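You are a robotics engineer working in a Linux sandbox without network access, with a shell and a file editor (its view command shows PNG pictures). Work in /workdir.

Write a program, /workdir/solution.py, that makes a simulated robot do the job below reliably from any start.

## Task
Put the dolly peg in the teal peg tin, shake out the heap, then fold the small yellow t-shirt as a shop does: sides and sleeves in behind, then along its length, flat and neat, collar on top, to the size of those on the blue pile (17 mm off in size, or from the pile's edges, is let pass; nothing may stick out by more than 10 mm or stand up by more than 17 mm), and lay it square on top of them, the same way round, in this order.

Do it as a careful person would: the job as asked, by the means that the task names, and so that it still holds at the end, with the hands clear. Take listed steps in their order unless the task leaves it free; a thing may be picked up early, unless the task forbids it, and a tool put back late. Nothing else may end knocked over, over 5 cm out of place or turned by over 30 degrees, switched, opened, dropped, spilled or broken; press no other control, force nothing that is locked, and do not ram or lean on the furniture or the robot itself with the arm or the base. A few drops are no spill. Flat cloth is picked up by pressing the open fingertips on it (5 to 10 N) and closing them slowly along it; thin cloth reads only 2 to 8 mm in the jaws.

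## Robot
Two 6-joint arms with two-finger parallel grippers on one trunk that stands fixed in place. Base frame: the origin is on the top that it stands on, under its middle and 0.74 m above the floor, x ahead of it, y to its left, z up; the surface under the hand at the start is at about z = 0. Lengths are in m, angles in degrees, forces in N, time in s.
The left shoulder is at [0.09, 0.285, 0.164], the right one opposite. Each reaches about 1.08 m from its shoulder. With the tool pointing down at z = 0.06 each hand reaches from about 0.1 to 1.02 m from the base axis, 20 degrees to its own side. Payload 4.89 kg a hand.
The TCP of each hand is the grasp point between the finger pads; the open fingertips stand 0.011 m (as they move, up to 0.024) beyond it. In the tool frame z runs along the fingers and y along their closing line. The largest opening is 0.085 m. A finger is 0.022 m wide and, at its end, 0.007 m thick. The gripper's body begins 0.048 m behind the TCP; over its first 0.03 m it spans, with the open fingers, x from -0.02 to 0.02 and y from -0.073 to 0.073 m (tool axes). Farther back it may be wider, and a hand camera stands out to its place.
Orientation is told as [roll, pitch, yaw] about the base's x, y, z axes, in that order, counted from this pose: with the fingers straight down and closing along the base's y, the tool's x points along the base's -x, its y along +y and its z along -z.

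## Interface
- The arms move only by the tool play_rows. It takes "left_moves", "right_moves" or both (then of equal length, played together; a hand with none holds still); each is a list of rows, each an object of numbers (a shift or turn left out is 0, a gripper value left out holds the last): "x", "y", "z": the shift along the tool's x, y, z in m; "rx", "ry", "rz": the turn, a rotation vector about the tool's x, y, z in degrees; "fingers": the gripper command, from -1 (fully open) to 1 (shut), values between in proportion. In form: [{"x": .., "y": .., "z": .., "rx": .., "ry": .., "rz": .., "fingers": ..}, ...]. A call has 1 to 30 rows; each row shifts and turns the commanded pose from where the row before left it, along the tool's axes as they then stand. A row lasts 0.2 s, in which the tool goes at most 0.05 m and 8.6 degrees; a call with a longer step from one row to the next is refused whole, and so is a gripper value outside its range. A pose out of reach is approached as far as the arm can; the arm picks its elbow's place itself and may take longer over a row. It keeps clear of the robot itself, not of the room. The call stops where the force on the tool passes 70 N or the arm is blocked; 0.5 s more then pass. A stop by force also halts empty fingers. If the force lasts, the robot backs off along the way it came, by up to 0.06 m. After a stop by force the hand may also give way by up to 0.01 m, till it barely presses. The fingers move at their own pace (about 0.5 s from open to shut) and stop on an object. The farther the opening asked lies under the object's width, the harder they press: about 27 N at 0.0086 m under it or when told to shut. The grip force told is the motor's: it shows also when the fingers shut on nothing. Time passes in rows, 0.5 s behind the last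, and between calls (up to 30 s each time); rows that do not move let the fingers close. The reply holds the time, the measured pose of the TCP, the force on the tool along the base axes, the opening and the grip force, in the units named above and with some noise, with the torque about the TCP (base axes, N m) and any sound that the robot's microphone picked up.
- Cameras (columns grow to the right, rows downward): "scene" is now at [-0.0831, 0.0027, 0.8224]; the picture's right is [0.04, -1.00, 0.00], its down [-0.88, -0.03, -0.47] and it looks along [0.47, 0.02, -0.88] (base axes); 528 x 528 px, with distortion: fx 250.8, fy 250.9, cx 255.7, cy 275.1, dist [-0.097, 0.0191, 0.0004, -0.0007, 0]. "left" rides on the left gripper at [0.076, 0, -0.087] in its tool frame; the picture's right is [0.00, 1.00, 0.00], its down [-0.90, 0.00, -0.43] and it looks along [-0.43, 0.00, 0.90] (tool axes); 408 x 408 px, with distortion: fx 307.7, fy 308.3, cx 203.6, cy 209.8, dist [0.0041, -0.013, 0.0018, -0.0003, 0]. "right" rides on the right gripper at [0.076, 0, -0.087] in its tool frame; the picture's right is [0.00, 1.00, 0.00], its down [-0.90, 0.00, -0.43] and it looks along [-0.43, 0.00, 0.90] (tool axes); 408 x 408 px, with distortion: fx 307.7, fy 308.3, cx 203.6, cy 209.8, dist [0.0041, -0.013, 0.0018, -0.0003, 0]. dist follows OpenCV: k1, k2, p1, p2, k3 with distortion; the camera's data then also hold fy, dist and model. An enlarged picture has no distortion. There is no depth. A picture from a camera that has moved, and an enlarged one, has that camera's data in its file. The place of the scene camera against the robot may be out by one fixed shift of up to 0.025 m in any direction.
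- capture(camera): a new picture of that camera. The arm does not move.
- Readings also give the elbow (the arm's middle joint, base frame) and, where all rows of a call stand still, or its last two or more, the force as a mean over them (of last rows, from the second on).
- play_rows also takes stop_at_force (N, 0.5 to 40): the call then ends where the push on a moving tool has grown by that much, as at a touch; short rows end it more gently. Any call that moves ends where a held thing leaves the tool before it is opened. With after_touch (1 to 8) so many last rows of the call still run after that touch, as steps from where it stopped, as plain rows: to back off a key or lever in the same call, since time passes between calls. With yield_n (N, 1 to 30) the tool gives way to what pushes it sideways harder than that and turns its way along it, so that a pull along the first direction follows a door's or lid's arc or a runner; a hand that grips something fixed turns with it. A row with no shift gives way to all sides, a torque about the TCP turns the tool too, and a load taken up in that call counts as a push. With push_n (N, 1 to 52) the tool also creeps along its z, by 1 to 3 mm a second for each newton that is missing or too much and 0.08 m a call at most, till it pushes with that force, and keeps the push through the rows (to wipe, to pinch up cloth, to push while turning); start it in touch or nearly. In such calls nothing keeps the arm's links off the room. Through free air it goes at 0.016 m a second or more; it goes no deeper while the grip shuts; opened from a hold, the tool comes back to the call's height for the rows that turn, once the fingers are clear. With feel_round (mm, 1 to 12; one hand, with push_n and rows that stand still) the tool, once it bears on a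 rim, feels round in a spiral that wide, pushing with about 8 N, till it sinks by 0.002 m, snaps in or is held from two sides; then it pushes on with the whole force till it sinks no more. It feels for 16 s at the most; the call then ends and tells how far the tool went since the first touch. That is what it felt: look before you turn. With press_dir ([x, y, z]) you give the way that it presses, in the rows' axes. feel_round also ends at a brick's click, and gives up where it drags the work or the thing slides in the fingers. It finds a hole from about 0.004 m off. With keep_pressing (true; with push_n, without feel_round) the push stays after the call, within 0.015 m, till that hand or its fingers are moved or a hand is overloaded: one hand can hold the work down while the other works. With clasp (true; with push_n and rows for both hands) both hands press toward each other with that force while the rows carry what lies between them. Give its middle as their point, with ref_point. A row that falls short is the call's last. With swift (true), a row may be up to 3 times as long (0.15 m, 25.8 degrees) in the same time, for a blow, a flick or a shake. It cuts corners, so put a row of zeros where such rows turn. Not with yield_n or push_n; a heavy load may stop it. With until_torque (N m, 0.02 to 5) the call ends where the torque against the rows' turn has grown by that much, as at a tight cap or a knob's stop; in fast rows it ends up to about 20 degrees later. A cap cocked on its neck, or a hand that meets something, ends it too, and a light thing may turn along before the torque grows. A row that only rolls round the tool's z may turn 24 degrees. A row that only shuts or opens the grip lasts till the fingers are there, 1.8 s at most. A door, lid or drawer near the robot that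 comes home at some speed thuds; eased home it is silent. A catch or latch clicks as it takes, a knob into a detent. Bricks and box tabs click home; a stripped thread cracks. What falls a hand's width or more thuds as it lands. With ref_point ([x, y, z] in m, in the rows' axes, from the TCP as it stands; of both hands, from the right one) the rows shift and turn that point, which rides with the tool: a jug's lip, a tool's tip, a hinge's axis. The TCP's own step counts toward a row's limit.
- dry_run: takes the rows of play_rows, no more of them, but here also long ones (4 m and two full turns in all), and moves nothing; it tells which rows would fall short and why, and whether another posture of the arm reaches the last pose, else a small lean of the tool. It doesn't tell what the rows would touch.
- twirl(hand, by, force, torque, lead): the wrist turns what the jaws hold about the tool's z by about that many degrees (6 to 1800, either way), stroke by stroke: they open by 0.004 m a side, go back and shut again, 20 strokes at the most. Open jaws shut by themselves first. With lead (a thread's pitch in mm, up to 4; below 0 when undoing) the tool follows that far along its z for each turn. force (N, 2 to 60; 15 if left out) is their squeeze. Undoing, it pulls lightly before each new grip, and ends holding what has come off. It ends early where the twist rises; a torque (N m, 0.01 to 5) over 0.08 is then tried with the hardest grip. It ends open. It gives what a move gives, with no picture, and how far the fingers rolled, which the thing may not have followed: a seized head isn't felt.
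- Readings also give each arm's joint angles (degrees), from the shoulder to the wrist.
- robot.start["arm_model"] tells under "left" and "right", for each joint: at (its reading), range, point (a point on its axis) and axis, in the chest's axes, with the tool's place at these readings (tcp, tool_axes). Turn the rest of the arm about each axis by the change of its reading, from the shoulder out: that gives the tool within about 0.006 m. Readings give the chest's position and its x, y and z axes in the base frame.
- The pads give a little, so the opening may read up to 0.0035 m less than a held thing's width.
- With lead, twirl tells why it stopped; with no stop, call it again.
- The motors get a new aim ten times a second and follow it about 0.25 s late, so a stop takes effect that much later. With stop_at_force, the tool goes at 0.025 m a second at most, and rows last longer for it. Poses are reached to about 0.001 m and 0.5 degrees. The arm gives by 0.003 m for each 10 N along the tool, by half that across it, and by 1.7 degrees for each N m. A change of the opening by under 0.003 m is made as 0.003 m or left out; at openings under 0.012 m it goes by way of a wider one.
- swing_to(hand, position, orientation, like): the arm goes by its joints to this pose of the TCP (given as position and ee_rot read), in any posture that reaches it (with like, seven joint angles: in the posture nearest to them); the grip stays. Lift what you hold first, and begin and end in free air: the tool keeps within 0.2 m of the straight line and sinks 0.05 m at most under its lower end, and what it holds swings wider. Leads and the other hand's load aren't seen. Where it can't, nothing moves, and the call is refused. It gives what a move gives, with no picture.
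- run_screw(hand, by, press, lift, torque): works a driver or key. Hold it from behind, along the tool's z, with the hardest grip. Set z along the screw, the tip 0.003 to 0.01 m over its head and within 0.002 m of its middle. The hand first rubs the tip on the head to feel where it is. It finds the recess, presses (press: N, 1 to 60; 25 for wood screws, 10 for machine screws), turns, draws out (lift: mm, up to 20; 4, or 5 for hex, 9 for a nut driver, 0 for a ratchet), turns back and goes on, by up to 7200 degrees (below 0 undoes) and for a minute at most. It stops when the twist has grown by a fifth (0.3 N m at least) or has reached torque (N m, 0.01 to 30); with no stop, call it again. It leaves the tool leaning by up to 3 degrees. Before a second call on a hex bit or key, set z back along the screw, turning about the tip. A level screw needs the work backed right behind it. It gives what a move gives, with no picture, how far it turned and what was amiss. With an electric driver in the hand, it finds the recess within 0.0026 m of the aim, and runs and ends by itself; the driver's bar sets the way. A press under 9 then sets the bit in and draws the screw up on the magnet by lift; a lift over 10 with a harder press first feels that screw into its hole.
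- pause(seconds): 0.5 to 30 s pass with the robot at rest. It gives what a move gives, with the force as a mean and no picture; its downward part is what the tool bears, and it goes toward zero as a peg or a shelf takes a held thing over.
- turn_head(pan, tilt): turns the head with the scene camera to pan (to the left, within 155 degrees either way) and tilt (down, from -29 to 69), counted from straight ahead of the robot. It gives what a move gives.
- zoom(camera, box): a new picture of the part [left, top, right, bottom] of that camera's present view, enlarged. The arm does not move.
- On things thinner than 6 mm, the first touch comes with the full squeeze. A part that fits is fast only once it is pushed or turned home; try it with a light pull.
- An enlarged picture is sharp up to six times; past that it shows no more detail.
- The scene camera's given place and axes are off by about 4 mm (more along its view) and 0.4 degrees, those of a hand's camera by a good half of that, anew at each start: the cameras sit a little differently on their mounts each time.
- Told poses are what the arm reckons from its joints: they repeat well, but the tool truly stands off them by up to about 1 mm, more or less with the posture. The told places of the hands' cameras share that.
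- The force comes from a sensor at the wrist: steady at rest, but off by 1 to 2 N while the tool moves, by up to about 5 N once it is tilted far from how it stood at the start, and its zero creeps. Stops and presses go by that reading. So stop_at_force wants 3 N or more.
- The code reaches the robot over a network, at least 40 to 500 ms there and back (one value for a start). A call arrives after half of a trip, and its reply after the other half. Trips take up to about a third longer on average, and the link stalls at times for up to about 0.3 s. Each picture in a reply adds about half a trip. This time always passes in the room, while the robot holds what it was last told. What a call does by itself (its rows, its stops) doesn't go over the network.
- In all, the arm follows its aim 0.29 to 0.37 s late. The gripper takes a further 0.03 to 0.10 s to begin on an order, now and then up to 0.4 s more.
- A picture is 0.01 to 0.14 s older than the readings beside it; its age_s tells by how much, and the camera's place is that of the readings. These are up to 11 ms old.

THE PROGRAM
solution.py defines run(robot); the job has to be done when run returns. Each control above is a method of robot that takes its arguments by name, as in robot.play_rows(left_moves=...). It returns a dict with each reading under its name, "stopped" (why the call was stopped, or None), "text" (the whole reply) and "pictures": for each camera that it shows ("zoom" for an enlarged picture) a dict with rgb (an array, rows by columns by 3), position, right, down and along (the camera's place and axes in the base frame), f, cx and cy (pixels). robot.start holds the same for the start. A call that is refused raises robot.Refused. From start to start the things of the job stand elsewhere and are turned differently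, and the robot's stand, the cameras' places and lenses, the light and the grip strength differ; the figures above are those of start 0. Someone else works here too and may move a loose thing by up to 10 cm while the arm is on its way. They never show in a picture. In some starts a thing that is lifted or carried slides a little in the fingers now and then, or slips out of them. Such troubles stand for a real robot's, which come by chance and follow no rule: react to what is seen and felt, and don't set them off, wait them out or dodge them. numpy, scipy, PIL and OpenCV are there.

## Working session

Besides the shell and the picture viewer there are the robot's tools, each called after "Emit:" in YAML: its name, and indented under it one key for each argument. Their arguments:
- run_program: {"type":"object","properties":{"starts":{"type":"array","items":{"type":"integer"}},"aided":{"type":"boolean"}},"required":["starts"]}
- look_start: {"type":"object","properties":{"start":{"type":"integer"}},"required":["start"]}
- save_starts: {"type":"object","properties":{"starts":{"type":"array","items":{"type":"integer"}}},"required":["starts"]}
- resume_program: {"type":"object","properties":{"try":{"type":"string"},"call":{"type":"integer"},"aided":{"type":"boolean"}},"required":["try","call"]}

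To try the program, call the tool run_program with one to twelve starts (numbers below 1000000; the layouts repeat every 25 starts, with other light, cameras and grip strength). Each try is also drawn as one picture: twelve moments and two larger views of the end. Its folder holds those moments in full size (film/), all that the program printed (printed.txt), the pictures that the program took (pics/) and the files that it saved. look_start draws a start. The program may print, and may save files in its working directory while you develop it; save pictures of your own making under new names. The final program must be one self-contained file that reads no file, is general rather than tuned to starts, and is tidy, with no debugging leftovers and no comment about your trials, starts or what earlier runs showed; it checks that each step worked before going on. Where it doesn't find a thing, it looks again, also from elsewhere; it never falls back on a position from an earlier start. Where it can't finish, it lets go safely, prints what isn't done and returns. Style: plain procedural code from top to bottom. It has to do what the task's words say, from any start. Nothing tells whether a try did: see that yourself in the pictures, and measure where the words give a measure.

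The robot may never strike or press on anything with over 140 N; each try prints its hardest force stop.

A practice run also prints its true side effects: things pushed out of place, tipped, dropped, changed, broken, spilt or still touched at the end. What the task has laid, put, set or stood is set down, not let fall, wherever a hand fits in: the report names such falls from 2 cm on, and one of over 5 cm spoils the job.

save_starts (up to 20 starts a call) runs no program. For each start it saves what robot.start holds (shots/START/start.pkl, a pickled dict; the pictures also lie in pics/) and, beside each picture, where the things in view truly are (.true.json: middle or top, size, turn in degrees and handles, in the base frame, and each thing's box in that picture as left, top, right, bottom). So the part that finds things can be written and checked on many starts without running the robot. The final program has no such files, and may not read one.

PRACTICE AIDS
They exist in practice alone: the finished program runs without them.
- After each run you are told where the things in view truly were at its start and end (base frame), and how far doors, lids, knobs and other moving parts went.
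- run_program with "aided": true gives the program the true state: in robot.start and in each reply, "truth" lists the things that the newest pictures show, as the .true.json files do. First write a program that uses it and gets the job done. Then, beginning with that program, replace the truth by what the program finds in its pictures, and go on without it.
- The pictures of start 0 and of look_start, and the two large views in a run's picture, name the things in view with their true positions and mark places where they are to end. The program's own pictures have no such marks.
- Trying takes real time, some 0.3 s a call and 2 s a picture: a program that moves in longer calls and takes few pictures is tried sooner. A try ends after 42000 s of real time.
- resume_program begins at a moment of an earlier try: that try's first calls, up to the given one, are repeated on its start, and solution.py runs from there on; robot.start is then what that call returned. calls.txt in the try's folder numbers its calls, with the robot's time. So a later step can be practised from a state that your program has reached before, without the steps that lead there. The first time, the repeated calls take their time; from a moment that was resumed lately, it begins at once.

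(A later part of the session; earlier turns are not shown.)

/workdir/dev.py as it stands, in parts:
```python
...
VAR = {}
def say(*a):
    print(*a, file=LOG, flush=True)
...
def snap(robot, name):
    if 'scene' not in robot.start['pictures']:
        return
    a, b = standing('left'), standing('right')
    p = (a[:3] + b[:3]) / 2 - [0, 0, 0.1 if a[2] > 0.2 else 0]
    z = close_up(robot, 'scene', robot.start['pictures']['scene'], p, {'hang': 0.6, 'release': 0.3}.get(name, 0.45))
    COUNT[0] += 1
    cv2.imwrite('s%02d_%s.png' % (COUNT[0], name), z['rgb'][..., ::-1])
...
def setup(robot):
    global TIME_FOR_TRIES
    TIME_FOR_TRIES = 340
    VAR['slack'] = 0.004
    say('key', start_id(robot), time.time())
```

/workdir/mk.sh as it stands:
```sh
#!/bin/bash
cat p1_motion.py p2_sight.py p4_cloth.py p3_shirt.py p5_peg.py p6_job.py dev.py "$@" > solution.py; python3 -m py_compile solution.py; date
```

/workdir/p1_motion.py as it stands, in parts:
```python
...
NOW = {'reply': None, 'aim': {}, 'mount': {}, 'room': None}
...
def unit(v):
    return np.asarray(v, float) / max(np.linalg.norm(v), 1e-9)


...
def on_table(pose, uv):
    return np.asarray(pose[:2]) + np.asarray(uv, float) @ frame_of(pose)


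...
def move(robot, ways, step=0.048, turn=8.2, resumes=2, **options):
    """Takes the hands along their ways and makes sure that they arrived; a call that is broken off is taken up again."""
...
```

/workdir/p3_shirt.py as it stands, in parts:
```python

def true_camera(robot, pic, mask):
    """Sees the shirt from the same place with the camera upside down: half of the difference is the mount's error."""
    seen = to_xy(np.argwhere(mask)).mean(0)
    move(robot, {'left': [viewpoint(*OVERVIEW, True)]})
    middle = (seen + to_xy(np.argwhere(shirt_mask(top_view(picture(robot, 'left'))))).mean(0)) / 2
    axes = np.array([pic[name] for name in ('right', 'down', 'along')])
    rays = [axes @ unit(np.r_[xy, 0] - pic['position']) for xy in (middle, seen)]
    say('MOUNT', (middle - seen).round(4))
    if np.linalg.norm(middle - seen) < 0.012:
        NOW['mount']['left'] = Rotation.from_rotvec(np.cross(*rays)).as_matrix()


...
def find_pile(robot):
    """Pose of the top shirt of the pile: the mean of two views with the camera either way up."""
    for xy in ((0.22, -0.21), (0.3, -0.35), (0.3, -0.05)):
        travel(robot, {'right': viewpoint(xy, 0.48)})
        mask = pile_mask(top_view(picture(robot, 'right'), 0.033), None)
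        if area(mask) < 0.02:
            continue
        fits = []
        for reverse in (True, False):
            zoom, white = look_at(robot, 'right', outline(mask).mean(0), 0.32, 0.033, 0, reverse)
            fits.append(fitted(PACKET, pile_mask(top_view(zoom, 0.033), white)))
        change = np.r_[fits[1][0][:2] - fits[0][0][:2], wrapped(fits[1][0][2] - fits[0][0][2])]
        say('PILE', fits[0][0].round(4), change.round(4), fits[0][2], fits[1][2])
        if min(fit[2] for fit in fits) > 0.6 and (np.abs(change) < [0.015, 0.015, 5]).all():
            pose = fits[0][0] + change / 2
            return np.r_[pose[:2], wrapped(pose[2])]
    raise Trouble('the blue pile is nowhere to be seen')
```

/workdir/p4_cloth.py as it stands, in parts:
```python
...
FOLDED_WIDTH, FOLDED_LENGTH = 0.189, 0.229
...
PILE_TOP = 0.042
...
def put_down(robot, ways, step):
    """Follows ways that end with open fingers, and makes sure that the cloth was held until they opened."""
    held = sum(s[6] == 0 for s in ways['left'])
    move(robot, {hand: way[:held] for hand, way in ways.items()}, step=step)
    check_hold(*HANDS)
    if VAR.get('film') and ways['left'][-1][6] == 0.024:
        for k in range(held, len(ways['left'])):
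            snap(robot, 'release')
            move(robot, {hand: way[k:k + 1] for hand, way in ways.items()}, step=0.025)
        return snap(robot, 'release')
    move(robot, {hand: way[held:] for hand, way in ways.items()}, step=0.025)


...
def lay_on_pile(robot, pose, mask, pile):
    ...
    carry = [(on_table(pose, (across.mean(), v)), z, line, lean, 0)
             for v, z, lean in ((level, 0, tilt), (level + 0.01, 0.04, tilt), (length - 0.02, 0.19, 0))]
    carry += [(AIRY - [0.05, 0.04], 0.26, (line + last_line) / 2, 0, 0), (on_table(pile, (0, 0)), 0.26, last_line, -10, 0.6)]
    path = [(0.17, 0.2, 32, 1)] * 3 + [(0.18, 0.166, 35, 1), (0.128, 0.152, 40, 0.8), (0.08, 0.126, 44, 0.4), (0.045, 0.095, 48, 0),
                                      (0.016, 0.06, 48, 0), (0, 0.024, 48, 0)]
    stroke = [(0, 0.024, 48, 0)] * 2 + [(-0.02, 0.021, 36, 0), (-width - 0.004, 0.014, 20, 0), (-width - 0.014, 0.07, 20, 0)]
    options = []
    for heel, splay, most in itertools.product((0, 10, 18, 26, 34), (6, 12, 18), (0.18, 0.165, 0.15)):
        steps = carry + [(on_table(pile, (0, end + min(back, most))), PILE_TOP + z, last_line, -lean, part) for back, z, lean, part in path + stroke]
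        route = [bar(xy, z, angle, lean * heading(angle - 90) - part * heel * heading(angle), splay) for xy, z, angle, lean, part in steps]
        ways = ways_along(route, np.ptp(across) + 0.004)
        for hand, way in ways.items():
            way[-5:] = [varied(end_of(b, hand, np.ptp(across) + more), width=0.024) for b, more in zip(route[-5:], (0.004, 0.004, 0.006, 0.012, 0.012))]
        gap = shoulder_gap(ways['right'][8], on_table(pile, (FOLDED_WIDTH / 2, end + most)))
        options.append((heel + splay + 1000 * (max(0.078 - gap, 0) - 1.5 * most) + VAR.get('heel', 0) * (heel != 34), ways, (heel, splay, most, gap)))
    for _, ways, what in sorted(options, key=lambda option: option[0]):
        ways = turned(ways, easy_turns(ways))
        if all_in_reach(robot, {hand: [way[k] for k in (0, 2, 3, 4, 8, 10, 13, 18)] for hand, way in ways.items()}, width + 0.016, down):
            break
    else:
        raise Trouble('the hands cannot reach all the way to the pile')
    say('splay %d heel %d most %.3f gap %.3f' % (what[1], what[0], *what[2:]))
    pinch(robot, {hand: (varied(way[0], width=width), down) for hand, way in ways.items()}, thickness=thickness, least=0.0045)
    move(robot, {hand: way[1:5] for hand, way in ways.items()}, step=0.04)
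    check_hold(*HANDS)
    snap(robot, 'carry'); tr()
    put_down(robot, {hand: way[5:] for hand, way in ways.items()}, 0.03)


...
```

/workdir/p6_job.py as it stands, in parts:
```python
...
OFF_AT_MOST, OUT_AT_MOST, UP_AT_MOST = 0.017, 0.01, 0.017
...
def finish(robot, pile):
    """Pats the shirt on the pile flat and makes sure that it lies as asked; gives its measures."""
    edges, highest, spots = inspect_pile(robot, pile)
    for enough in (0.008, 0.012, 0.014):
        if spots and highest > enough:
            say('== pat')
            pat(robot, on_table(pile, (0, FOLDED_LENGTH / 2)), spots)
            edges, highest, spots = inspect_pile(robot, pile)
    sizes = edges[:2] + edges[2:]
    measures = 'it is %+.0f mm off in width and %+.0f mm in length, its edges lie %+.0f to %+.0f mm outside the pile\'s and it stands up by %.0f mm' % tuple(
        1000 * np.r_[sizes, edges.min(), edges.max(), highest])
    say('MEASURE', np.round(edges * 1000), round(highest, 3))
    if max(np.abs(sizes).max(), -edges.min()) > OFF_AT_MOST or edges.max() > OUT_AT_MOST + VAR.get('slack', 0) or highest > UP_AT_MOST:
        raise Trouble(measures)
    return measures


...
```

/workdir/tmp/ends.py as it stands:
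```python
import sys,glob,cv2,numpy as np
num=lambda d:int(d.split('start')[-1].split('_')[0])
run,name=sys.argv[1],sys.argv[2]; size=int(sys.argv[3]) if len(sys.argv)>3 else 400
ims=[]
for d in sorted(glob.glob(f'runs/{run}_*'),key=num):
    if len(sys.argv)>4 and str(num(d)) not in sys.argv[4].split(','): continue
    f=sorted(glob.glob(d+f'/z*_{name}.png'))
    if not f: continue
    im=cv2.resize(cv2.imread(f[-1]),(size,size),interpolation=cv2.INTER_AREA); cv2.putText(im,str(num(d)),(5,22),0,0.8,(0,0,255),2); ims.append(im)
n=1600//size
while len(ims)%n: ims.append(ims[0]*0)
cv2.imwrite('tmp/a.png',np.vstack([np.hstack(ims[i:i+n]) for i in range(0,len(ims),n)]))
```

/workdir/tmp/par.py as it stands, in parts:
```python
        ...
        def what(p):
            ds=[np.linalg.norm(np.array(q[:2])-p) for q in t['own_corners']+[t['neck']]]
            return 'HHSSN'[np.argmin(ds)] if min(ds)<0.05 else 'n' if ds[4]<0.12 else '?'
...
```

```bash
cd /workdir && python3 - <<'EOF'
def edit(name, *pairs):
    s=open(name).read()
    for a,b in pairs:
        assert s.count(a)==1,(name,a,s.count(a))
        s=s.replace(a,b)
    open(name,'w').write(s)
edit('p3_shirt.py',
('''def true_camera(robot, pic, mask):''','''def true_mount(camera, pic, seen, truly):
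    """Notes the turn of the camera on its mount that explains why a point was seen elsewhere than it is."""
    axes = np.array([pic[name] for name in ('right', 'down', 'along')])
    rays = [axes @ unit(np.r_[xy, 0] - pic['position']) for xy in (truly, seen)]
    NOW['mount'][camera] = Rotation.from_rotvec(np.cross(*rays)).as_matrix() @ NOW['mount'].get(camera, np.eye(3))


def true_camera(robot, pic, mask):'''),
('''    axes = np.array([pic[name] for name in ('right', 'down', 'along')])
    rays = [axes @ unit(np.r_[xy, 0] - pic['position']) for xy in (middle, seen)]
    say('MOUNT\'''','''    say('MOUNT\''''),
('''        NOW['mount']['left'] = Rotation.from_rotvec(np.cross(*rays)).as_matrix()''','''        true_mount('left', pic, seen, middle)'''),
('''            pose = fits[0][0] + change / 2
''','''            pose = fits[0][0] + change / 2
            true_mount('right', zoom, *(on_table(p, (0, FOLDED_LENGTH / 2)) for p in (fits[1][0], pose)))
'''))
edit('p4_cloth.py',
('''        steps = carry + [(on_table(pile, (0, end + min(back, most))), PILE_TOP + z, last_line, -lean, part) for back, z, lean, part in path + stroke]
''','''        steps = carry + [(on_table(pile, (-0.0002 * part * heel, end + min(back, most))), PILE_TOP + z, last_line, -lean, part)
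                         for back, z, lean, part in path + stroke]
'''),
('''    if VAR.get('film') and ways['left'][-1][6] == 0.024:
        for k in range(held, len(ways['left'])):
            snap(robot, 'release')
            move(robot, {hand: way[k:k + 1] for hand, way in ways.items()}, step=0.025)
        return snap(robot, 'release')
''',''),
(''' + VAR.get('heel', 0) * (heel != 34), ways, (heel, splay, most, gap)))''',''', ways))'''),
('''    for _, ways, what in sorted(''','''    for _, ways in sorted('''),
('''    say('splay %d heel %d most %.3f gap %.3f' % (what[1], what[0], *what[2:]))
''','''    say('cost %.1f' % (_ + 270), 'lean', ways['right'][8][4:6].round())
'''))
edit('p6_job.py',("edges.max() > OUT_AT_MOST + VAR.get('slack', 0)","edges.max() > OUT_AT_MOST"))
edit('dev.py',("TIME_FOR_TRIES = 340","TIME_FOR_TRIES = 330"))
EOF
cat tl.py | head -30; ./mk.sh && python3 tmp/t.py 0 2>&1 | grep -v ARMS | tail -4
```

```text
import sys,glob,re
num=lambda d:int(d.split('start')[-1].split('_')[0])
for d in sorted(glob.glob(f'runs/{sys.argv[1]}_*'),key=num):
    if len(sys.argv)>2 and str(num(d)) not in sys.argv[2:]: continue
    t=0; out=[]
    for l in open(d+'/log.txt'):
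        m=re.match(r'\s+t=([\d.]+)',l)
        if m:
            t=float(m[1])
            if 'stopped' in l and 'as was asked' not in l: out.append('[STOP@%d %s]'%(t,l[l.index('stopped'):][11:70]))
        elif l.startswith('=='): out.append('%s@%d'%(l.split()[1],t))
        elif l.startswith(('TROUBLE','FAILED','REDO')): out.append('[%s]'%l.strip()[:50])
        elif l.startswith('SEEN'): out.append('<%s %s>'%(l.split()[1],l.split()[3]))
        elif l.startswith('GRIP'): out.append('g'+'/'.join('%d'%round(1e4*float(x)) for x in re.findall(r', ([\d.]+)\)[,\]]',l)))
        elif l.startswith('splay'): out.append('s%s,h%s'%(l.split()[1],l.split()[3]))
        elif l.startswith('{'): out.append(re.sub(r"[' ]",'',l.strip()))
    print(num(d),' '.join(out))
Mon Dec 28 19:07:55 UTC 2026
Folding the shirt: it is -25 mm off in width and -31 mm in length, its edges lie -17 to -13 mm outside the pile's and it stands up by -30 mm.
Folding the shirt: it is -25 mm off in width and -31 mm in length, its edges lie -17 to -13 mm outside the pile's and it stands up by -30 mm.
Not done: the shirt does not lie folded on the pile as asked (there is no time for another try).
0 366.50000000000006 0
```

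Emit:
run_program:
  starts: [25,26,27,28,29,30,35,39,40,43,45,49]
  aided: true

```text
start 25: the program ran to its end; ended at 385 s after 178 calls; force stops 0; side effects: none; picture: runs/039_start25/film.png
truly, at the start (base frame, m): dolly peg middle [0.024, -0.074, 0.008], turned 3.0 degrees; tin top [0.031, -0.22, 0.004], turned -91.0 degrees; small yellow t-shirt middle [0.165, 0.209, 0.033], its own corners (two of the hem, then the upper outer ends) [[0.097, 0.209, 0.001], [0.156, 0.211, 0.001], [0.199, 0.11, 0.001], [0.11, 0.287, 0.001]], the middle of its top edge [0.254, 0.203, 0.008], 19% lying open; ironing basket middle [0.435, 0.408, 0.023], turned -1.0 degrees; folded blue t-shirt middle [0.211, -0.188, 0.031], turned -87.0 degrees
truly, at the end (base frame, m): dolly peg middle [0.031, -0.225, 0.012], turned 89.0 degrees; tin top [0.031, -0.22, 0.004], turned -91.0 degrees; small yellow t-shirt middle [0.526, 0.039, 0.005], its own corners (two of the hem, then the upper outer ends) [[0.24, 0.091, 0.006], [0.539, 0.135, 0.019], [0.665, -0.182, 0.026], [0.522, 0.266, 0.004]], the middle of its top edge [0.689, 0.069, 0.003], 66% lying open; ironing basket middle [0.435, 0.408, 0.023], turned -1.0 degrees; folded blue t-shirt middle [0.211, -0.188, 0.031], turned -87.0 degrees; folded blue t-shirt middle [0.222, -0.183, 0.01], turned -90.0 degrees
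Folding the shirt: the shirt does not come to lie open.
Not done: the shirt does not lie folded on the pile as asked (there is no time for another try).

start 26: the program ran to its end; ended at 318 s after 137 calls; force stops 0; side effects: none; picture: runs/039_start26/film.png
truly, at the start (base frame, m): dolly peg middle [0.028, -0.093, 0.008], turned 12.0 degrees; tin top [0.023, -0.232, 0.004], turned -80.0 degrees; small yellow t-shirt middle [0.165, 0.209, 0.033], its own corners (two of the hem, then the upper outer ends) [[0.097, 0.209, 0.001], [0.156, 0.211, 0.001], [0.199, 0.11, 0.001], [0.11, 0.287, 0.001]], the middle of its top edge [0.254, 0.203, 0.008], 19% lying open; ironing basket middle [0.509, 0.389, 0.023], turned -11.0 degrees
truly, at the end (base frame, m): dolly peg middle [0.026, -0.234, 0.012], turned 100.0 degrees; tin top [0.023, -0.232, 0.004], turned -80.0 degrees; small yellow t-shirt middle [0.216, -0.221, 0.054], its own corners (two of the hem, then the upper outer ends) [[0.298, -0.178, 0.044], [0.308, -0.27, 0.05], [0.239, -0.198, 0.049], [0.272, -0.267, 0.061]], the middle of its top edge [0.317, -0.205, 0.045], 26% lying open; ironing basket middle [0.509, 0.389, 0.023], turned -11.0 degrees; folded blue t-shirt middle [0.224, -0.223, 0.031], turned -83.0 degrees; folded blue t-shirt middle [0.236, -0.214, 0.01], turned -86.0 degrees
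Done. The peg is in its tin and the shirt on the pile: it is -3 mm off in width and -15 mm in length, its edges lie -8 to +3 mm outside the pile's and it stands up by 7 mm.

start 27: the program ran to its end; ended at 295 s after 127 calls; force stops 0; side effects: none; picture: runs/039_start27/film.png
truly, at the start (base frame, m): dolly peg middle [0.031, -0.093, 0.008], turned -26.0 degrees; tin top [0.007, -0.216, 0.004], turned -88.0 degrees; small yellow t-shirt middle [0.155, 0.191, 0.033], its own corners (two of the hem, then the upper outer ends) [[0.223, 0.191, 0.001], [0.164, 0.189, 0.001], [0.121, 0.29, 0.001], [0.21, 0.113, 0.001]], the middle of its top edge [0.066, 0.197, 0.008], 19% lying open; ironing basket middle [0.484, 0.385, 0.023], turned -13.0 degrees
truly, at the end (base frame, m): dolly peg middle [0.004, -0.216, 0.012], turned 91.0 degrees; tin top [0.007, -0.216, 0.004], turned -88.0 degrees; small yellow t-shirt middle [0.206, -0.191, 0.054], its own corners (two of the hem, then the upper outer ends) [[0.297, -0.161, 0.052], [0.301, -0.231, 0.052], [0.235, -0.146, 0.055], [0.231, -0.226, 0.05]], the middle of its top edge [0.319, -0.203, 0.045], 28% lying open; ironing basket middle [0.484, 0.385, 0.023], turned -13.0 degrees; folded blue t-shirt middle [0.216, -0.197, 0.031], turned -93.0 degrees; folded blue t-shirt middle [0.226, -0.196, 0.01], turned -95.0 degrees
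Done. The peg is in its tin and the shirt on the pile: it is -0 mm off in width and -4 mm in length, its edges lie -4 to +4 mm outside the pile's and it stands up by 6 mm.

start 28: the program ran to its end; ended at 398 s after 157 calls; force stops 0; side effects: none; picture: runs/039_start28/film.png
truly, at the start (base frame, m): dolly peg middle [0.027, -0.102, 0.008], turned 1.0 degrees; tin top [0.022, -0.228, 0.004], turned -83.0 degrees; small yellow t-shirt middle [0.155, 0.191, 0.033], its own corners (two of the hem, then the upper outer ends) [[0.223, 0.191, 0.001], [0.164, 0.189, 0.001], [0.121, 0.29, 0.001], [0.21, 0.113, 0.001]], the middle of its top edge [0.066, 0.197, 0.008], 19% lying open; ironing basket middle [0.466, 0.421, 0.023], turned 1.0 degrees; folded blue t-shirt middle [0.222, -0.214, 0.031], turned -92.0 degrees; folded blue t-shirt middle [0.232, -0.212, 0.01], turned -94.0 degrees
truly, at the end (base frame, m): dolly peg middle [0.015, -0.229, 0.012], turned 97.0 degrees; tin top [0.021, -0.228, 0.004], turned -83.0 degrees; small yellow t-shirt middle [0.213, -0.211, 0.053], its own corners (two of the hem, then the upper outer ends) [[0.307, -0.186, 0.048], [0.297, -0.263, 0.053], [0.235, -0.181, 0.051], [0.251, -0.251, 0.061]], the middle of its top edge [0.329, -0.214, 0.046], 28% lying open; ironing basket middle [0.466, 0.421, 0.023], turned 1.0 degrees; folded blue t-shirt middle [0.222, -0.214, 0.031], turned -92.0 degrees; folded blue t-shirt middle [0.232, -0.212, 0.01], turned -94.0 degrees
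Done. The peg is in its tin and the shirt on the pile: it is +0 mm off in width and +1 mm in length, its edges lie -2 to +3 mm outside the pile's and it stands up by 7 mm.

start 29: the program ran to its end; ended at 352 s after 161 calls; force stops 0; side effects: none; picture: runs/039_start29/film.png
truly, at the start (base frame, m): dolly peg middle [0.031, -0.103, 0.008], turned -40.0 degrees; tin top [0.012, -0.235, 0.004], turned -90.0 degrees; small yellow t-shirt middle [0.165, 0.209, 0.033], its own corners (two of the hem, then the upper outer ends) [[0.097, 0.209, 0.001], [0.156, 0.211, 0.001], [0.199, 0.11, 0.001], [0.11, 0.287, 0.001]], the middle of its top edge [0.254, 0.203, 0.008], 19% lying open; ironing basket middle [0.464, 0.404, 0.023], turned 2.0 degrees; folded blue t-shirt middle [0.219, -0.237, 0.031], turned -95.0 degrees; folded blue t-shirt middle [0.229, -0.239, 0.01], turned -97.0 degrees
truly, at the end (base frame, m): dolly peg middle [0.014, -0.24, 0.012], turned 89.0 degrees; tin top [0.012, -0.235, 0.004], turned -90.0 degrees; small yellow t-shirt middle [0.208, -0.235, 0.053], its own corners (two of the hem, then the upper outer ends) [[0.309, -0.2, 0.051], [0.293, -0.27, 0.049], [0.22, -0.193, 0.056], [0.229, -0.272, 0.05]], the middle of its top edge [0.318, -0.25, 0.048], 28% lying open; ironing basket middle [0.464, 0.404, 0.023], turned 2.0 degrees; folded blue t-shirt middle [0.219, -0.237, 0.031], turned -95.0 degrees; folded blue t-shirt middle [0.229, -0.239, 0.01], turned -97.0 degrees
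Done. The peg is in its tin and the shirt on the pile: it is +9 mm off in width and -7 mm in length, its edges lie -4 to +6 mm outside the pile's and it stands up by 7 mm.

start 30: the program ran to its end; ended at 400 s after 195 calls; force stops 0; side effects: none; picture: runs/039_start30/film.png
truly, at the start (base frame, m): dolly peg middle [0.01, -0.095, 0.008], turned -20.0 degrees; tin top [0.003, -0.218, 0.004], turned -98.0 degrees; small yellow t-shirt middle [0.165, 0.209, 0.033], its own corners (two of the hem, then the upper outer ends) [[0.097, 0.209, 0.001], [0.156, 0.211, 0.001], [0.199, 0.11, 0.001], [0.11, 0.287, 0.001]], the middle of its top edge [0.254, 0.203, 0.008], 19% lying open; ironing basket middle [0.537, 0.415, 0.023], turned 10.0 degrees; folded blue t-shirt middle [0.225, -0.229, 0.031], turned -88.0 degrees; folded blue t-shirt middle [0.235, -0.225, 0.01], turned -91.0 degrees
truly, at the end (base frame, m): dolly peg middle [-0.013, -0.207, 0.012], turned 67.0 degrees; tin top [-0.012, -0.205, 0.004], turned -112.0 degrees; small yellow t-shirt middle [0.217, -0.229, 0.054], its own corners (two of the hem, then the upper outer ends) [[0.319, -0.191, 0.049], [0.29, -0.253, 0.047], [0.228, -0.197, 0.054], [0.25, -0.269, 0.058]], the middle of its top edge [0.323, -0.223, 0.047], 26% lying open; ironing basket middle [0.537, 0.415, 0.023], turned 10.0 degrees; folded blue t-shirt middle [0.225, -0.229, 0.031], turned -88.0 degrees; folded blue t-shirt middle [0.235, -0.225, 0.01], turned -91.0 degrees
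Putting the peg away: the peg is not in the fingers.
Putting the peg away: the peg is not in the fingers.
Putting the peg away: the peg is not in the fingers.
Putting the peg away: the peg is not in the fingers.
Done. The peg is in its tin and the shirt on the pile: it is +5 mm off in width and -13 mm in length, its edges lie -7 to +3 mm outside the pile's and it stands up by 7 mm.

start 35: the program ran to its end; ended at 393 s after 167 calls; force stops 0; side effects: none; picture: runs/039_start35/film.png
truly, at the start (base frame, m): dolly peg middle [0.035, -0.089, 0.008], turned -26.0 degrees; tin top [0.027, -0.243, 0.004], turned -89.0 degrees; small yellow t-shirt middle [0.155, 0.191, 0.033], its own corners (two of the hem, then the upper outer ends) [[0.223, 0.191, 0.001], [0.164, 0.189, 0.001], [0.121, 0.29, 0.001], [0.21, 0.113, 0.001]], the middle of its top edge [0.066, 0.197, 0.008], 19% lying open; ironing basket middle [0.488, 0.42, 0.023], turned 2.0 degrees; folded blue t-shirt middle [0.219, -0.235, 0.031], turned -88.0 degrees
truly, at the end (base frame, m): dolly peg middle [0.024, -0.245, 0.012], turned 91.0 degrees; tin top [0.027, -0.243, 0.004], turned -89.0 degrees; small yellow t-shirt middle [0.489, 0.079, 0.006], its own corners (two of the hem, then the upper outer ends) [[0.565, 0.117, 0.002], [0.648, -0.143, 0.005], [0.698, 0.187, 0.002], [0.217, 0.12, 0.007]], the middle of its top edge [0.443, 0.242, 0.003], 67% lying open; ironing basket middle [0.488, 0.42, 0.023], turned 2.0 degrees; folded blue t-shirt middle [0.219, -0.235, 0.031], turned -88.0 degrees; folded blue t-shirt middle [0.229, -0.231, 0.01], turned -91.0 degrees
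Folding the shirt: it is -1 mm off in width and -27 mm in length, its edges lie -16 to +1 mm outside the pile's and it stands up by 7 mm.
Folding the shirt: the shirt does not come to lie open.
Not done: the shirt does not lie folded on the pile as asked (there is no time for another try).

start 39: the program ran to its end; ended at 364 s after 161 calls; force stops 0; side effects: none; picture: runs/039_start39/film.png
truly, at the start (base frame, m): dolly peg middle [0.025, -0.089, 0.008], turned -4.0 degrees; tin top [0.012, -0.235, 0.004], turned -85.0 degrees; small yellow t-shirt middle [0.165, 0.209, 0.033], its own corners (two of the hem, then the upper outer ends) [[0.097, 0.209, 0.001], [0.156, 0.211, 0.001], [0.199, 0.11, 0.001], [0.11, 0.287, 0.001]], the middle of its top edge [0.254, 0.203, 0.008], 19% lying open; ironing basket middle [0.51, 0.394, 0.023], turned 0.0 degrees
truly, at the end (base frame, m): dolly peg middle [0.009, -0.241, 0.012], turned 95.0 degrees; tin top [0.012, -0.235, 0.004], turned -85.0 degrees; small yellow t-shirt middle [0.205, -0.175, 0.054], its own corners (two of the hem, then the upper outer ends) [[0.288, -0.123, 0.051], [0.287, -0.186, 0.048], [0.242, -0.125, 0.056], [0.23, -0.213, 0.058]], the middle of its top edge [0.315, -0.162, 0.044], 27% lying open; ironing basket middle [0.51, 0.394, 0.023], turned 0.0 degrees; folded blue t-shirt middle [0.221, -0.18, 0.031], turned -82.0 degrees; folded blue t-shirt middle [0.232, -0.17, 0.01], turned -85.0 degrees
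Done. The peg is in its tin and the shirt on the pile: it is +7 mm off in width and -7 mm in length, its edges lie -9 to +5 mm outside the pile's and it stands up by 11 mm.

start 40: the program ran to its end; ended at 325 s after 140 calls; force stops 0; side effects: none; picture: runs/039_start40/film.png
truly, at the start (base frame, m): dolly peg middle [0.024, -0.11, 0.008], turned -22.0 degrees; tin top [0.021, -0.227, 0.004], turned -99.0 degrees; small yellow t-shirt middle [0.155, 0.191, 0.033], its own corners (two of the hem, then the upper outer ends) [[0.223, 0.191, 0.001], [0.164, 0.189, 0.001], [0.121, 0.29, 0.001], [0.21, 0.113, 0.001]], the middle of its top edge [0.066, 0.197, 0.008], 19% lying open; ironing basket middle [0.525, 0.413, 0.023], turned 0.0 degrees
truly, at the end (base frame, m): dolly peg middle [0.019, -0.228, 0.012], turned 81.0 degrees; tin top [0.021, -0.227, 0.004], turned -99.0 degrees; small yellow t-shirt middle [0.213, -0.227, 0.053], its own corners (two of the hem, then the upper outer ends) [[0.306, -0.185, 0.053], [0.308, -0.246, 0.059], [0.243, -0.179, 0.055], [0.243, -0.259, 0.052]], the middle of its top edge [0.315, -0.227, 0.052], 26% lying open; ironing basket middle [0.525, 0.413, 0.023], turned 0.0 degrees; folded blue t-shirt middle [0.222, -0.232, 0.031], turned -89.0 degrees; folded blue t-shirt middle [0.232, -0.228, 0.01], turned -92.0 degrees
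Done. The peg is in its tin and the shirt on the pile: it is +5 mm off in width and -7 mm in length, its edges lie -4 to +6 mm outside the pile's and it stands up by 6 mm.

start 43: the program ran to its end; ended at 362 s after 161 calls; force stops 0; side effects: none; picture: runs/039_start43/film.png
truly, at the start (base frame, m): dolly peg middle [0.008, -0.1, 0.008], turned -5.0 degrees; tin top [0.015, -0.228, 0.004], turned -87.0 degrees; small yellow t-shirt middle [0.155, 0.191, 0.033], its own corners (two of the hem, then the upper outer ends) [[0.223, 0.191, 0.001], [0.164, 0.189, 0.001], [0.121, 0.29, 0.001], [0.21, 0.113, 0.001]], the middle of its top edge [0.066, 0.197, 0.008], 19% lying open; ironing basket middle [0.486, 0.405, 0.023], turned 8.0 degrees
truly, at the end (base frame, m): dolly peg middle [0.016, -0.232, 0.012], turned 92.0 degrees; tin top [0.015, -0.228, 0.004], turned -87.0 degrees; small yellow t-shirt middle [0.218, -0.242, 0.054], its own corners (two of the hem, then the upper outer ends) [[0.3, -0.192, 0.055], [0.317, -0.254, 0.049], [0.239, -0.189, 0.058], [0.254, -0.269, 0.053]], the middle of its top edge [0.322, -0.247, 0.049], 26% lying open; ironing basket middle [0.486, 0.405, 0.023], turned 8.0 degrees; folded blue t-shirt middle [0.224, -0.247, 0.031], turned -86.0 degrees; folded blue t-shirt middle [0.236, -0.24, 0.01], turned -88.0 degrees
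Done. The peg is in its tin and the shirt on the pile: it is -1 mm off in width and -13 mm in length, its edges lie -8 to +3 mm outside the pile's and it stands up by 8 mm.

start 45: the program ran to its end; ended at 385 s after 165 calls; force stops 0; side effects: none; picture: runs/039_start45/film.png
truly, at the start (base frame, m): dolly peg middle [0.038, -0.11, 0.008], turned -4.0 degrees; tin top [0.014, -0.246, 0.004], turned -92.0 degrees; small yellow t-shirt middle [0.165, 0.209, 0.033], its own corners (two of the hem, then the upper outer ends) [[0.097, 0.209, 0.001], [0.156, 0.211, 0.001], [0.199, 0.11, 0.001], [0.11, 0.287, 0.001]], the middle of its top edge [0.254, 0.203, 0.008], 19% lying open; ironing basket middle [0.482, 0.402, 0.023], turned 12.0 degrees
truly, at the end (base frame, m): dolly peg middle [0.018, -0.253, 0.012], turned 87.0 degrees; tin top [0.014, -0.247, 0.004], turned -92.0 degrees; small yellow t-shirt middle [0.531, 0.034, 0.01], its own corners (two of the hem, then the upper outer ends) [[0.356, 0.151, 0.008], [0.422, 0.204, 0.003], [0.676, 0.122, 0.001], [0.609, 0.023, 0.011]], the middle of its top edge [0.65, -0.128, 0.002], 63% lying open; ironing basket middle [0.482, 0.402, 0.023], turned 12.0 degrees; folded blue t-shirt middle [0.225, -0.197, 0.031], turned -89.0 degrees; folded blue t-shirt middle [0.235, -0.193, 0.01], turned -91.0 degrees
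Folding the shirt: a pose was out of reach.
Folding the shirt: the shirt does not come to lie open.
Not done: the shirt does not lie folded on the pile as asked (there is no time for another try).

start 49: the program ran to its end; ended at 302 s after 144 calls; force stops 0; side effects: none; picture: runs/039_start49/film.png
truly, at the start (base frame, m): dolly peg middle [0.013, -0.09, 0.008], turned -20.0 degrees; tin top [0.007, -0.255, 0.004], turned -79.0 degrees; small yellow t-shirt middle [0.165, 0.209, 0.033], its own corners (two of the hem, then the upper outer ends) [[0.097, 0.209, 0.001], [0.156, 0.211, 0.001], [0.199, 0.11, 0.001], [0.11, 0.287, 0.001]], the middle of its top edge [0.254, 0.203, 0.008], 19% lying open; ironing basket middle [0.429, 0.415, 0.023], turned -7.0 degrees
truly, at the end (base frame, m): dolly peg middle [0.003, -0.256, 0.012], turned 101.0 degrees; tin top [0.007, -0.255, 0.004], turned -79.0 degrees; small yellow t-shirt middle [0.21, -0.201, 0.053], its own corners (two of the hem, then the upper outer ends) [[0.298, -0.158, 0.049], [0.298, -0.229, 0.055], [0.235, -0.153, 0.058], [0.235, -0.229, 0.053]], the middle of its top edge [0.32, -0.216, 0.048], 27% lying open; ironing basket middle [0.429, 0.415, 0.023], turned -7.0 degrees; folded blue t-shirt middle [0.225, -0.205, 0.031], turned -92.0 degrees; folded blue t-shirt middle [0.235, -0.204, 0.01], turned -95.0 degrees
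Done. The peg is in its tin and the shirt on the pile: it is +1 mm off in width and -3 mm in length, its edges lie -6 to +3 mm outside the pile's and it stands up by 7 mm.
```

```bash
cd /workdir; python3 tl.py 039 2>&1 | cut -c1-520; python3 tmp/tr.py 039 packet,end; grep -E "across|cost|MEASURE" runs/039_start*/log.txt | sed 's/runs.039_start//; s/.log.txt//' | cut -c1-120; python3 tmp/ends.py 039 end 400
```

```text
25 hoist@27 spread@58 g43 g43 spread@110 g31/36 spread@140 g31 g31 spread@189 g36 g36 spread@240 g41 g43 spread@287 g31 g43 spread@333 g36 g41 [FAILED the shirt does not come to lie open]
26 hoist@29 spread@63 g40 g35 open@119 g40/35 <open 0> first@159 g45/40 <once 0> second@189 s0,h0 g24/24 <strip 0> hem@210 s6,h0 g64/67 <packet 0> pile@254 g91/83 <end 0> pat@284 <end 0> done@314
27 hoist@27 spread@59 g27 g32 open@109 g27/36 open@139 g44/32 <open 0> first@173 g36/40 <once 0> second@202 s0,h0 g20/36 <strip 0> hem@222 s6,h0 g60/64 <packet 0> pile@263 g72/80 <end 0> done@291
28 hoist@29 spread@66 g36 g36 spread@119 g44 g48 open@171 g32/68 open@205 g32/32 <open 0> first@238 g44/36 <once 0> second@275 s0,h0 g24/24 <strip 0> hem@298 s6,h0 g48/40 <packet 0> pile@340 g84/76 <end 0> pat@373 <end 0> done@393
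29 hoist@27 spread@56 g51 g38 spread@104 g32 g32 open@151 g32/26 open@178 g35/32 <open 0> first@208 g38/38 <once 0> second@236 s0,h0 g26/26 <strip 0> hem@256 s6,h0 g64/67 <packet 0> pile@297 g80/83 <end 0> pat@328 <end 0> done@348
30 [TROUBLE the peg is not in the fingers] [TROUBLE the peg is not in the fingers] [TROUBLE the peg is not in the fingers] [TROUBLE the peg is not in the fingers] hoist@92 spread@126 g61 g36 open@181 g32/27 open@212 g32/23 <open 0> first@243 g44/40 <once 0> second@273 s0,h0 g23/32 <strip 0> hem@294 s6,h0 g71/44 <packet 0> pile@339 g57/67 <end 0> pat@370 <end 0> done@395
35 hoist@25 spread@58 g44 g67 spread@111 g32 g40 open@158 g36/32 <open 0> first@186 g40/36 <once 0> second@214 s0,h0 g23/32 <strip 0> hem@233 s6,h0 g44/67 <packet 0> pile@274 g71/76 <end 0> [FAILED it is -1 mm off in width and -27 mm in leng] hoist@302 g32 spread@338 g27 g36 [FAILED the shirt does not come to lie open]
39 hoist@26 spread@59 g36 g50 spread@110 g43 g40 open@163 g36/40 open@190 g36/32 <open 0> first@220 g47/40 <once 0> second@249 s0,h0 g29/25 <strip 0> hem@269 s6,h0 g76/68 <packet 0> pile@311 g94/83 <end 0> pat@339 <end 0> done@360
40 hoist@26 spread@59 g40 g28 open@109 g32/36 open@147 g32/32 <open 0> first@177 g36/40 <once 0> second@206 s0,h0 g24/44 <strip 0> hem@230 s6,h0 g52/56 <packet 0> pile@272 g60/84 <end 0> pat@304 <end 0> done@321
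43 hoist@26 spread@59 g61 g40 spread@112 g29 g36 open@162 g32/40 open@194 g36/32 <open 0> first@222 g36/36 <once 0> second@246 s0,h0 g25/25 <strip 0> hem@266 s6,h0 g61/68 <packet 0> pile@307 g80/87 <end 0> pat@337 <end 0> done@358
45 hoist@53 spread@85 g34 g34 open@147 g30/34 open@176 g30/30 <open 0> first@205 g42/42 <once 0> second@232 s0,h0 g30/23 <strip 0> hem@256 s6,h0 g53/42 <packet 0> pile@296 g80/65 [FAILED a pose was out of reach] hoist@327 spread@357 g23/30 [FAILED the shirt does not come to lie open]
49 hoist@30 spread@63 g48 g36 open@113 g32/32 <open 0> first@146 g36/41 <once 0> second@175 s0,h0 g20/36 <strip 0> hem@195 s6,h0 g41/68 <packet 0> pile@237 g68/71 <end 0> pat@270 <end 0> done@298
26 packet neck [1, 8, 2] corners [[-92, 27, 12], [91, 26, 7], [-96, 225, 12], [88, 216, 3]] hem [[-57, 48, 26], [29, 47, 21]] top 38 ctr [-6, 128, 13]
26 end neck [-6, 18, 5] corners [[-90, 17, 13], [87, 30, 19], [-102, 213, 15], [79, 220, 8]] hem [[-36, 36, 2], [57, 38, 8]] top 35 ctr [-3, 121, 13]
26 end neck [-7, 20, 3] corners [[-93, 17, 12], [88, 32, 19], [-101, 214, 12], [80, 221, 7]] hem [[-36, 36, 2], [57, 37, 8]] top 31 ctr [-3, 122, 12]
27 packet neck [0, 8, 2] corners [[-90, 12, 2], [94, 17, 8], [-92, 226, 14], [89, 230, 16]] hem [[-33, 39, 10], [30, 47, 16]] top 35 ctr [0, 130, 11]
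27 end neck [1, 11, 3] corners [[-94, 17, 21], [83, 14, 15], [-96, 225, 14], [90, 218, 7]] hem [[-40, 35, 10], [30, 28, 10]] top 31 ctr [-5, 125, 12]
28 packet neck [1, 5, 2] corners [[-95, 19, 4], [89, 16, 4], [-87, 226, 22], [90, 225, 23]] hem [[-50, 50, 12], [31, 46, 26]] top 39 ctr [-2, 130, 12]
28 end neck [-4, 7, 4] corners [[-92, 18, 14], [88, 22, 22], [-95, 221, 10], [84, 215, 16]] hem [[-31, 31, 6], [46, 38, 11]] top 36 ctr [-4, 124, 12]
28 end neck [-4, 8, 4] corners [[-91, 18, 14], [89, 23, 22], [-95, 222, 10], [84, 220, 9]] hem [[-31, 31, 6], [46, 38, 11]] top 31 ctr [-3, 124, 11]
29 packet neck [-3, 11, 2] corners [[-96, 21, 12], [92, 20, 11], [-98, 219, 10], [93, 223, 23]] hem [[-30, 37, 9], [42, 49, 15]] top 37 ctr [-2, 131, 11]
29 end neck [4, 15, 6] corners [[-89, 20, 20], [87, 23, 16], [-104, 207, 17], [89, 217, 13]] hem [[-45, 28, 9], [25, 38, 7]] top 35 ctr [-1, 125, 12]
29 end neck [4, 15, 6] corners [[-89, 20, 20], [88, 24, 15], [-105, 208, 14], [89, 218, 11]] hem [[-45, 28, 9], [26, 38, 7]] top 29 ctr [-1, 126, 11]
30 packet neck [3, 8, 2] corners [[-90, 17, 12], [92, 17, 5], [-88, 230, 17], [85, 227, 12]] hem [[-29, 54, 22], [31, 41, 11]] top 35 ctr [2, 132, 11]
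30 end neck [-2, 16, 5] corners [[-91, 22, 22], [83, 19, 19], [-89, 209, 10], [88, 209, 16]] hem [[-35, 19, 8], [26, 50, 5]] top 42 ctr [-1, 122, 15]
30 end neck [-3, 16, 5] corners [[-95, 26, 30], [84, 18, 17], [-91, 211, 7], [89, 210, 14]] hem [[-35, 19, 7], [26, 50, 5]] top 34 ctr [0, 122, 12]
35 packet neck [-5, 10, 2] corners [[-85, 7, 4], [96, 30, 4], [-88, 220, 6], [92, 222, 28]] hem [[0, 49, 20], [48, 41, 12]] top 37 ctr [4, 128, 11]
35 end neck [13, 28, 12] corners [[-86, 34, 10], [93, 32, 24], [-100, 207, 4], [85, 211, 9]] hem [[-44, 37, 12], [-2, 46, 14]] top 36 ctr [-7, 123, 14]
39 packet neck [5, 10, 2] corners [[-90, 19, 7], [87, 25, 7], [-100, 220, 12], [95, 219, 28]] hem [[-24, 58, 20], [42, 49, 6]] top 49 ctr [4, 133, 13]
39 end neck [-6, 18, 2] corners [[-97, 34, 17], [88, 24, 12], [-99, 210, 9], [94, 225, 4]] hem [[-47, 40, 9], [15, 50, 6]] top 44 ctr [-7, 130, 14]
39 end neck [-5, 19, 2] corners [[-97, 35, 18], [89, 25, 11], [-98, 214, 12], [94, 225, 5]] hem [[-47, 40, 9], [15, 50, 6]] top 33 ctr [-7, 130, 12]
40 packet neck [1, 10, 2] corners [[-86, 13, 7], [93, 25, 6], [-95, 225, 9], [93, 230, 8]] hem [[-18, 42, 11], [40, 50, 9]] top 36 ctr [2, 132, 11]
40 end neck [-3, 21, 10] corners [[-97, 32, 11], [81, 19, 21], [-95, 221, 3], [90, 218, 6]] hem [[-47, 30, 11], [15, 30, 17]] top 35 ctr [-5, 123, 12]
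40 end neck [-3, 21, 10] corners [[-97, 32, 11], [81, 19, 20], [-96, 220, 2], [90, 218, 6]] hem [[-46, 30, 11], [15, 29, 17]] top 34 ctr [-5, 123, 11]
43 packet neck [-7, 8, 2] corners [[-93, 14, 8], [90, 19, 6], [-91, 223, 21], [89, 227, 26]] hem [[-21, 44, 18], [46, 48, 17]] top 37 ctr [2, 130, 12]
43 end neck [9, 18, 8] corners [[-91, 24, 8], [83, 13, 12], [-92, 208, 26], [87, 210, 16]] hem [[-50, 36, 14], [13, 22, 7]] top 39 ctr [-5, 120, 13]
43 end neck [7, 17, 7] corners [[-93, 25, 9], [83, 13, 11], [-90, 212, 7], [87, 216, 9]] hem [[-50, 35, 13], [13, 22, 7]] top 34 ctr [-5, 120, 12]
45 packet neck [0, 6, 2] corners [[-89, 14, 2], [89, 16, 8], [-91, 230, 18], [93, 226, 18]] hem [[-32, 54, 22], [27, 42, 12]] top 35 ctr [-1, 134, 11]
49 packet neck [-4, 7, 2] corners [[-89, 8, 9], [97, 26, 9], [-88, 222, 19], [94, 228, 24]] hem [[-21, 50, 15], [47, 44, 11]] top 38 ctr [2, 129, 12]
49 end neck [11, 19, 6] corners [[-89, 34, 13], [88, 23, 26], [-94, 229, 4], [89, 219, 7]] hem [[-48, 44, 7], [20, 41, 13]] top 37 ctr [-3, 130, 12]
49 end neck [8, 19, 6] corners [[-93, 36, 14], [87, 22, 26], [-94, 228, 2], [91, 217, 14]] hem [[-50, 43, 7], [21, 41, 13]] top 35 ctr [-3, 130, 11]
26:across [-0.071  0.074] level 0.072 length 0.228 width 0.062
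26:cost 32.0 lean [-31. -25.]
26:MEASURE [ 3. -8. -7. -6.] 0.007
27:across [-0.073  0.073] level 0.066 length 0.232 width 0.062
27:cost 24.0 lean [-35. -11.]
27:MEASURE [ 4. -2. -4. -2.] 0.006
28:across [-0.074  0.073] level 0.070 length 0.231 width 0.062
28:cost 32.0 lean [-34. -20.]
28:MEASURE [ 3.  2. -2. -2.] 0.007
29:across [-0.076  0.074] level 0.066 length 0.232 width 0.062
29:cost 44.2 lean [-35. -27.]
29:MEASURE [ 6. -3.  2. -4.] 0.007
30:across [-0.073  0.074] level 0.066 length 0.232 width 0.063
30:cost 32.6 lean [-33. -22.]
30:MEASURE [ 3. -6.  1. -7.] 0.007
35:across [-0.073  0.073] level 0.070 length 0.229 width 0.062
35:cost 45.5 lean [-32. -30.]
35:MEASURE [  1. -16.  -2. -12.] 0.007
39:across [-0.074  0.072] level 0.074 length 0.228 width 0.062
39:cost 16.0 lean [-34.  -9.]
39:MEASURE [ 5. -9.  3.  3.] 0.011
40:across [-0.072  0.073] level 0.068 length 0.230 width 0.062
40:cost 38.0 lean [-33. -21.]
40:MEASURE [ 6. -4. -1. -3.] 0.006
43:across [-0.072  0.073] level 0.069 length 0.229 width 0.062
43:cost 43.7 lean [-32. -23.]
43:MEASURE [ 3. -5. -4. -8.] 0.008
45:across [-0.07   0.072] level 0.069 length 0.234 width 0.066
45:cost 22.2 lean [-35.  -5.]
49:across [-0.07   0.071] level 0.067 length 0.231 width 0.062
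49:cost 26.5 lean [-35. -11.]
49:MEASURE [ 1. -6.  0.  3.] 0.007
```

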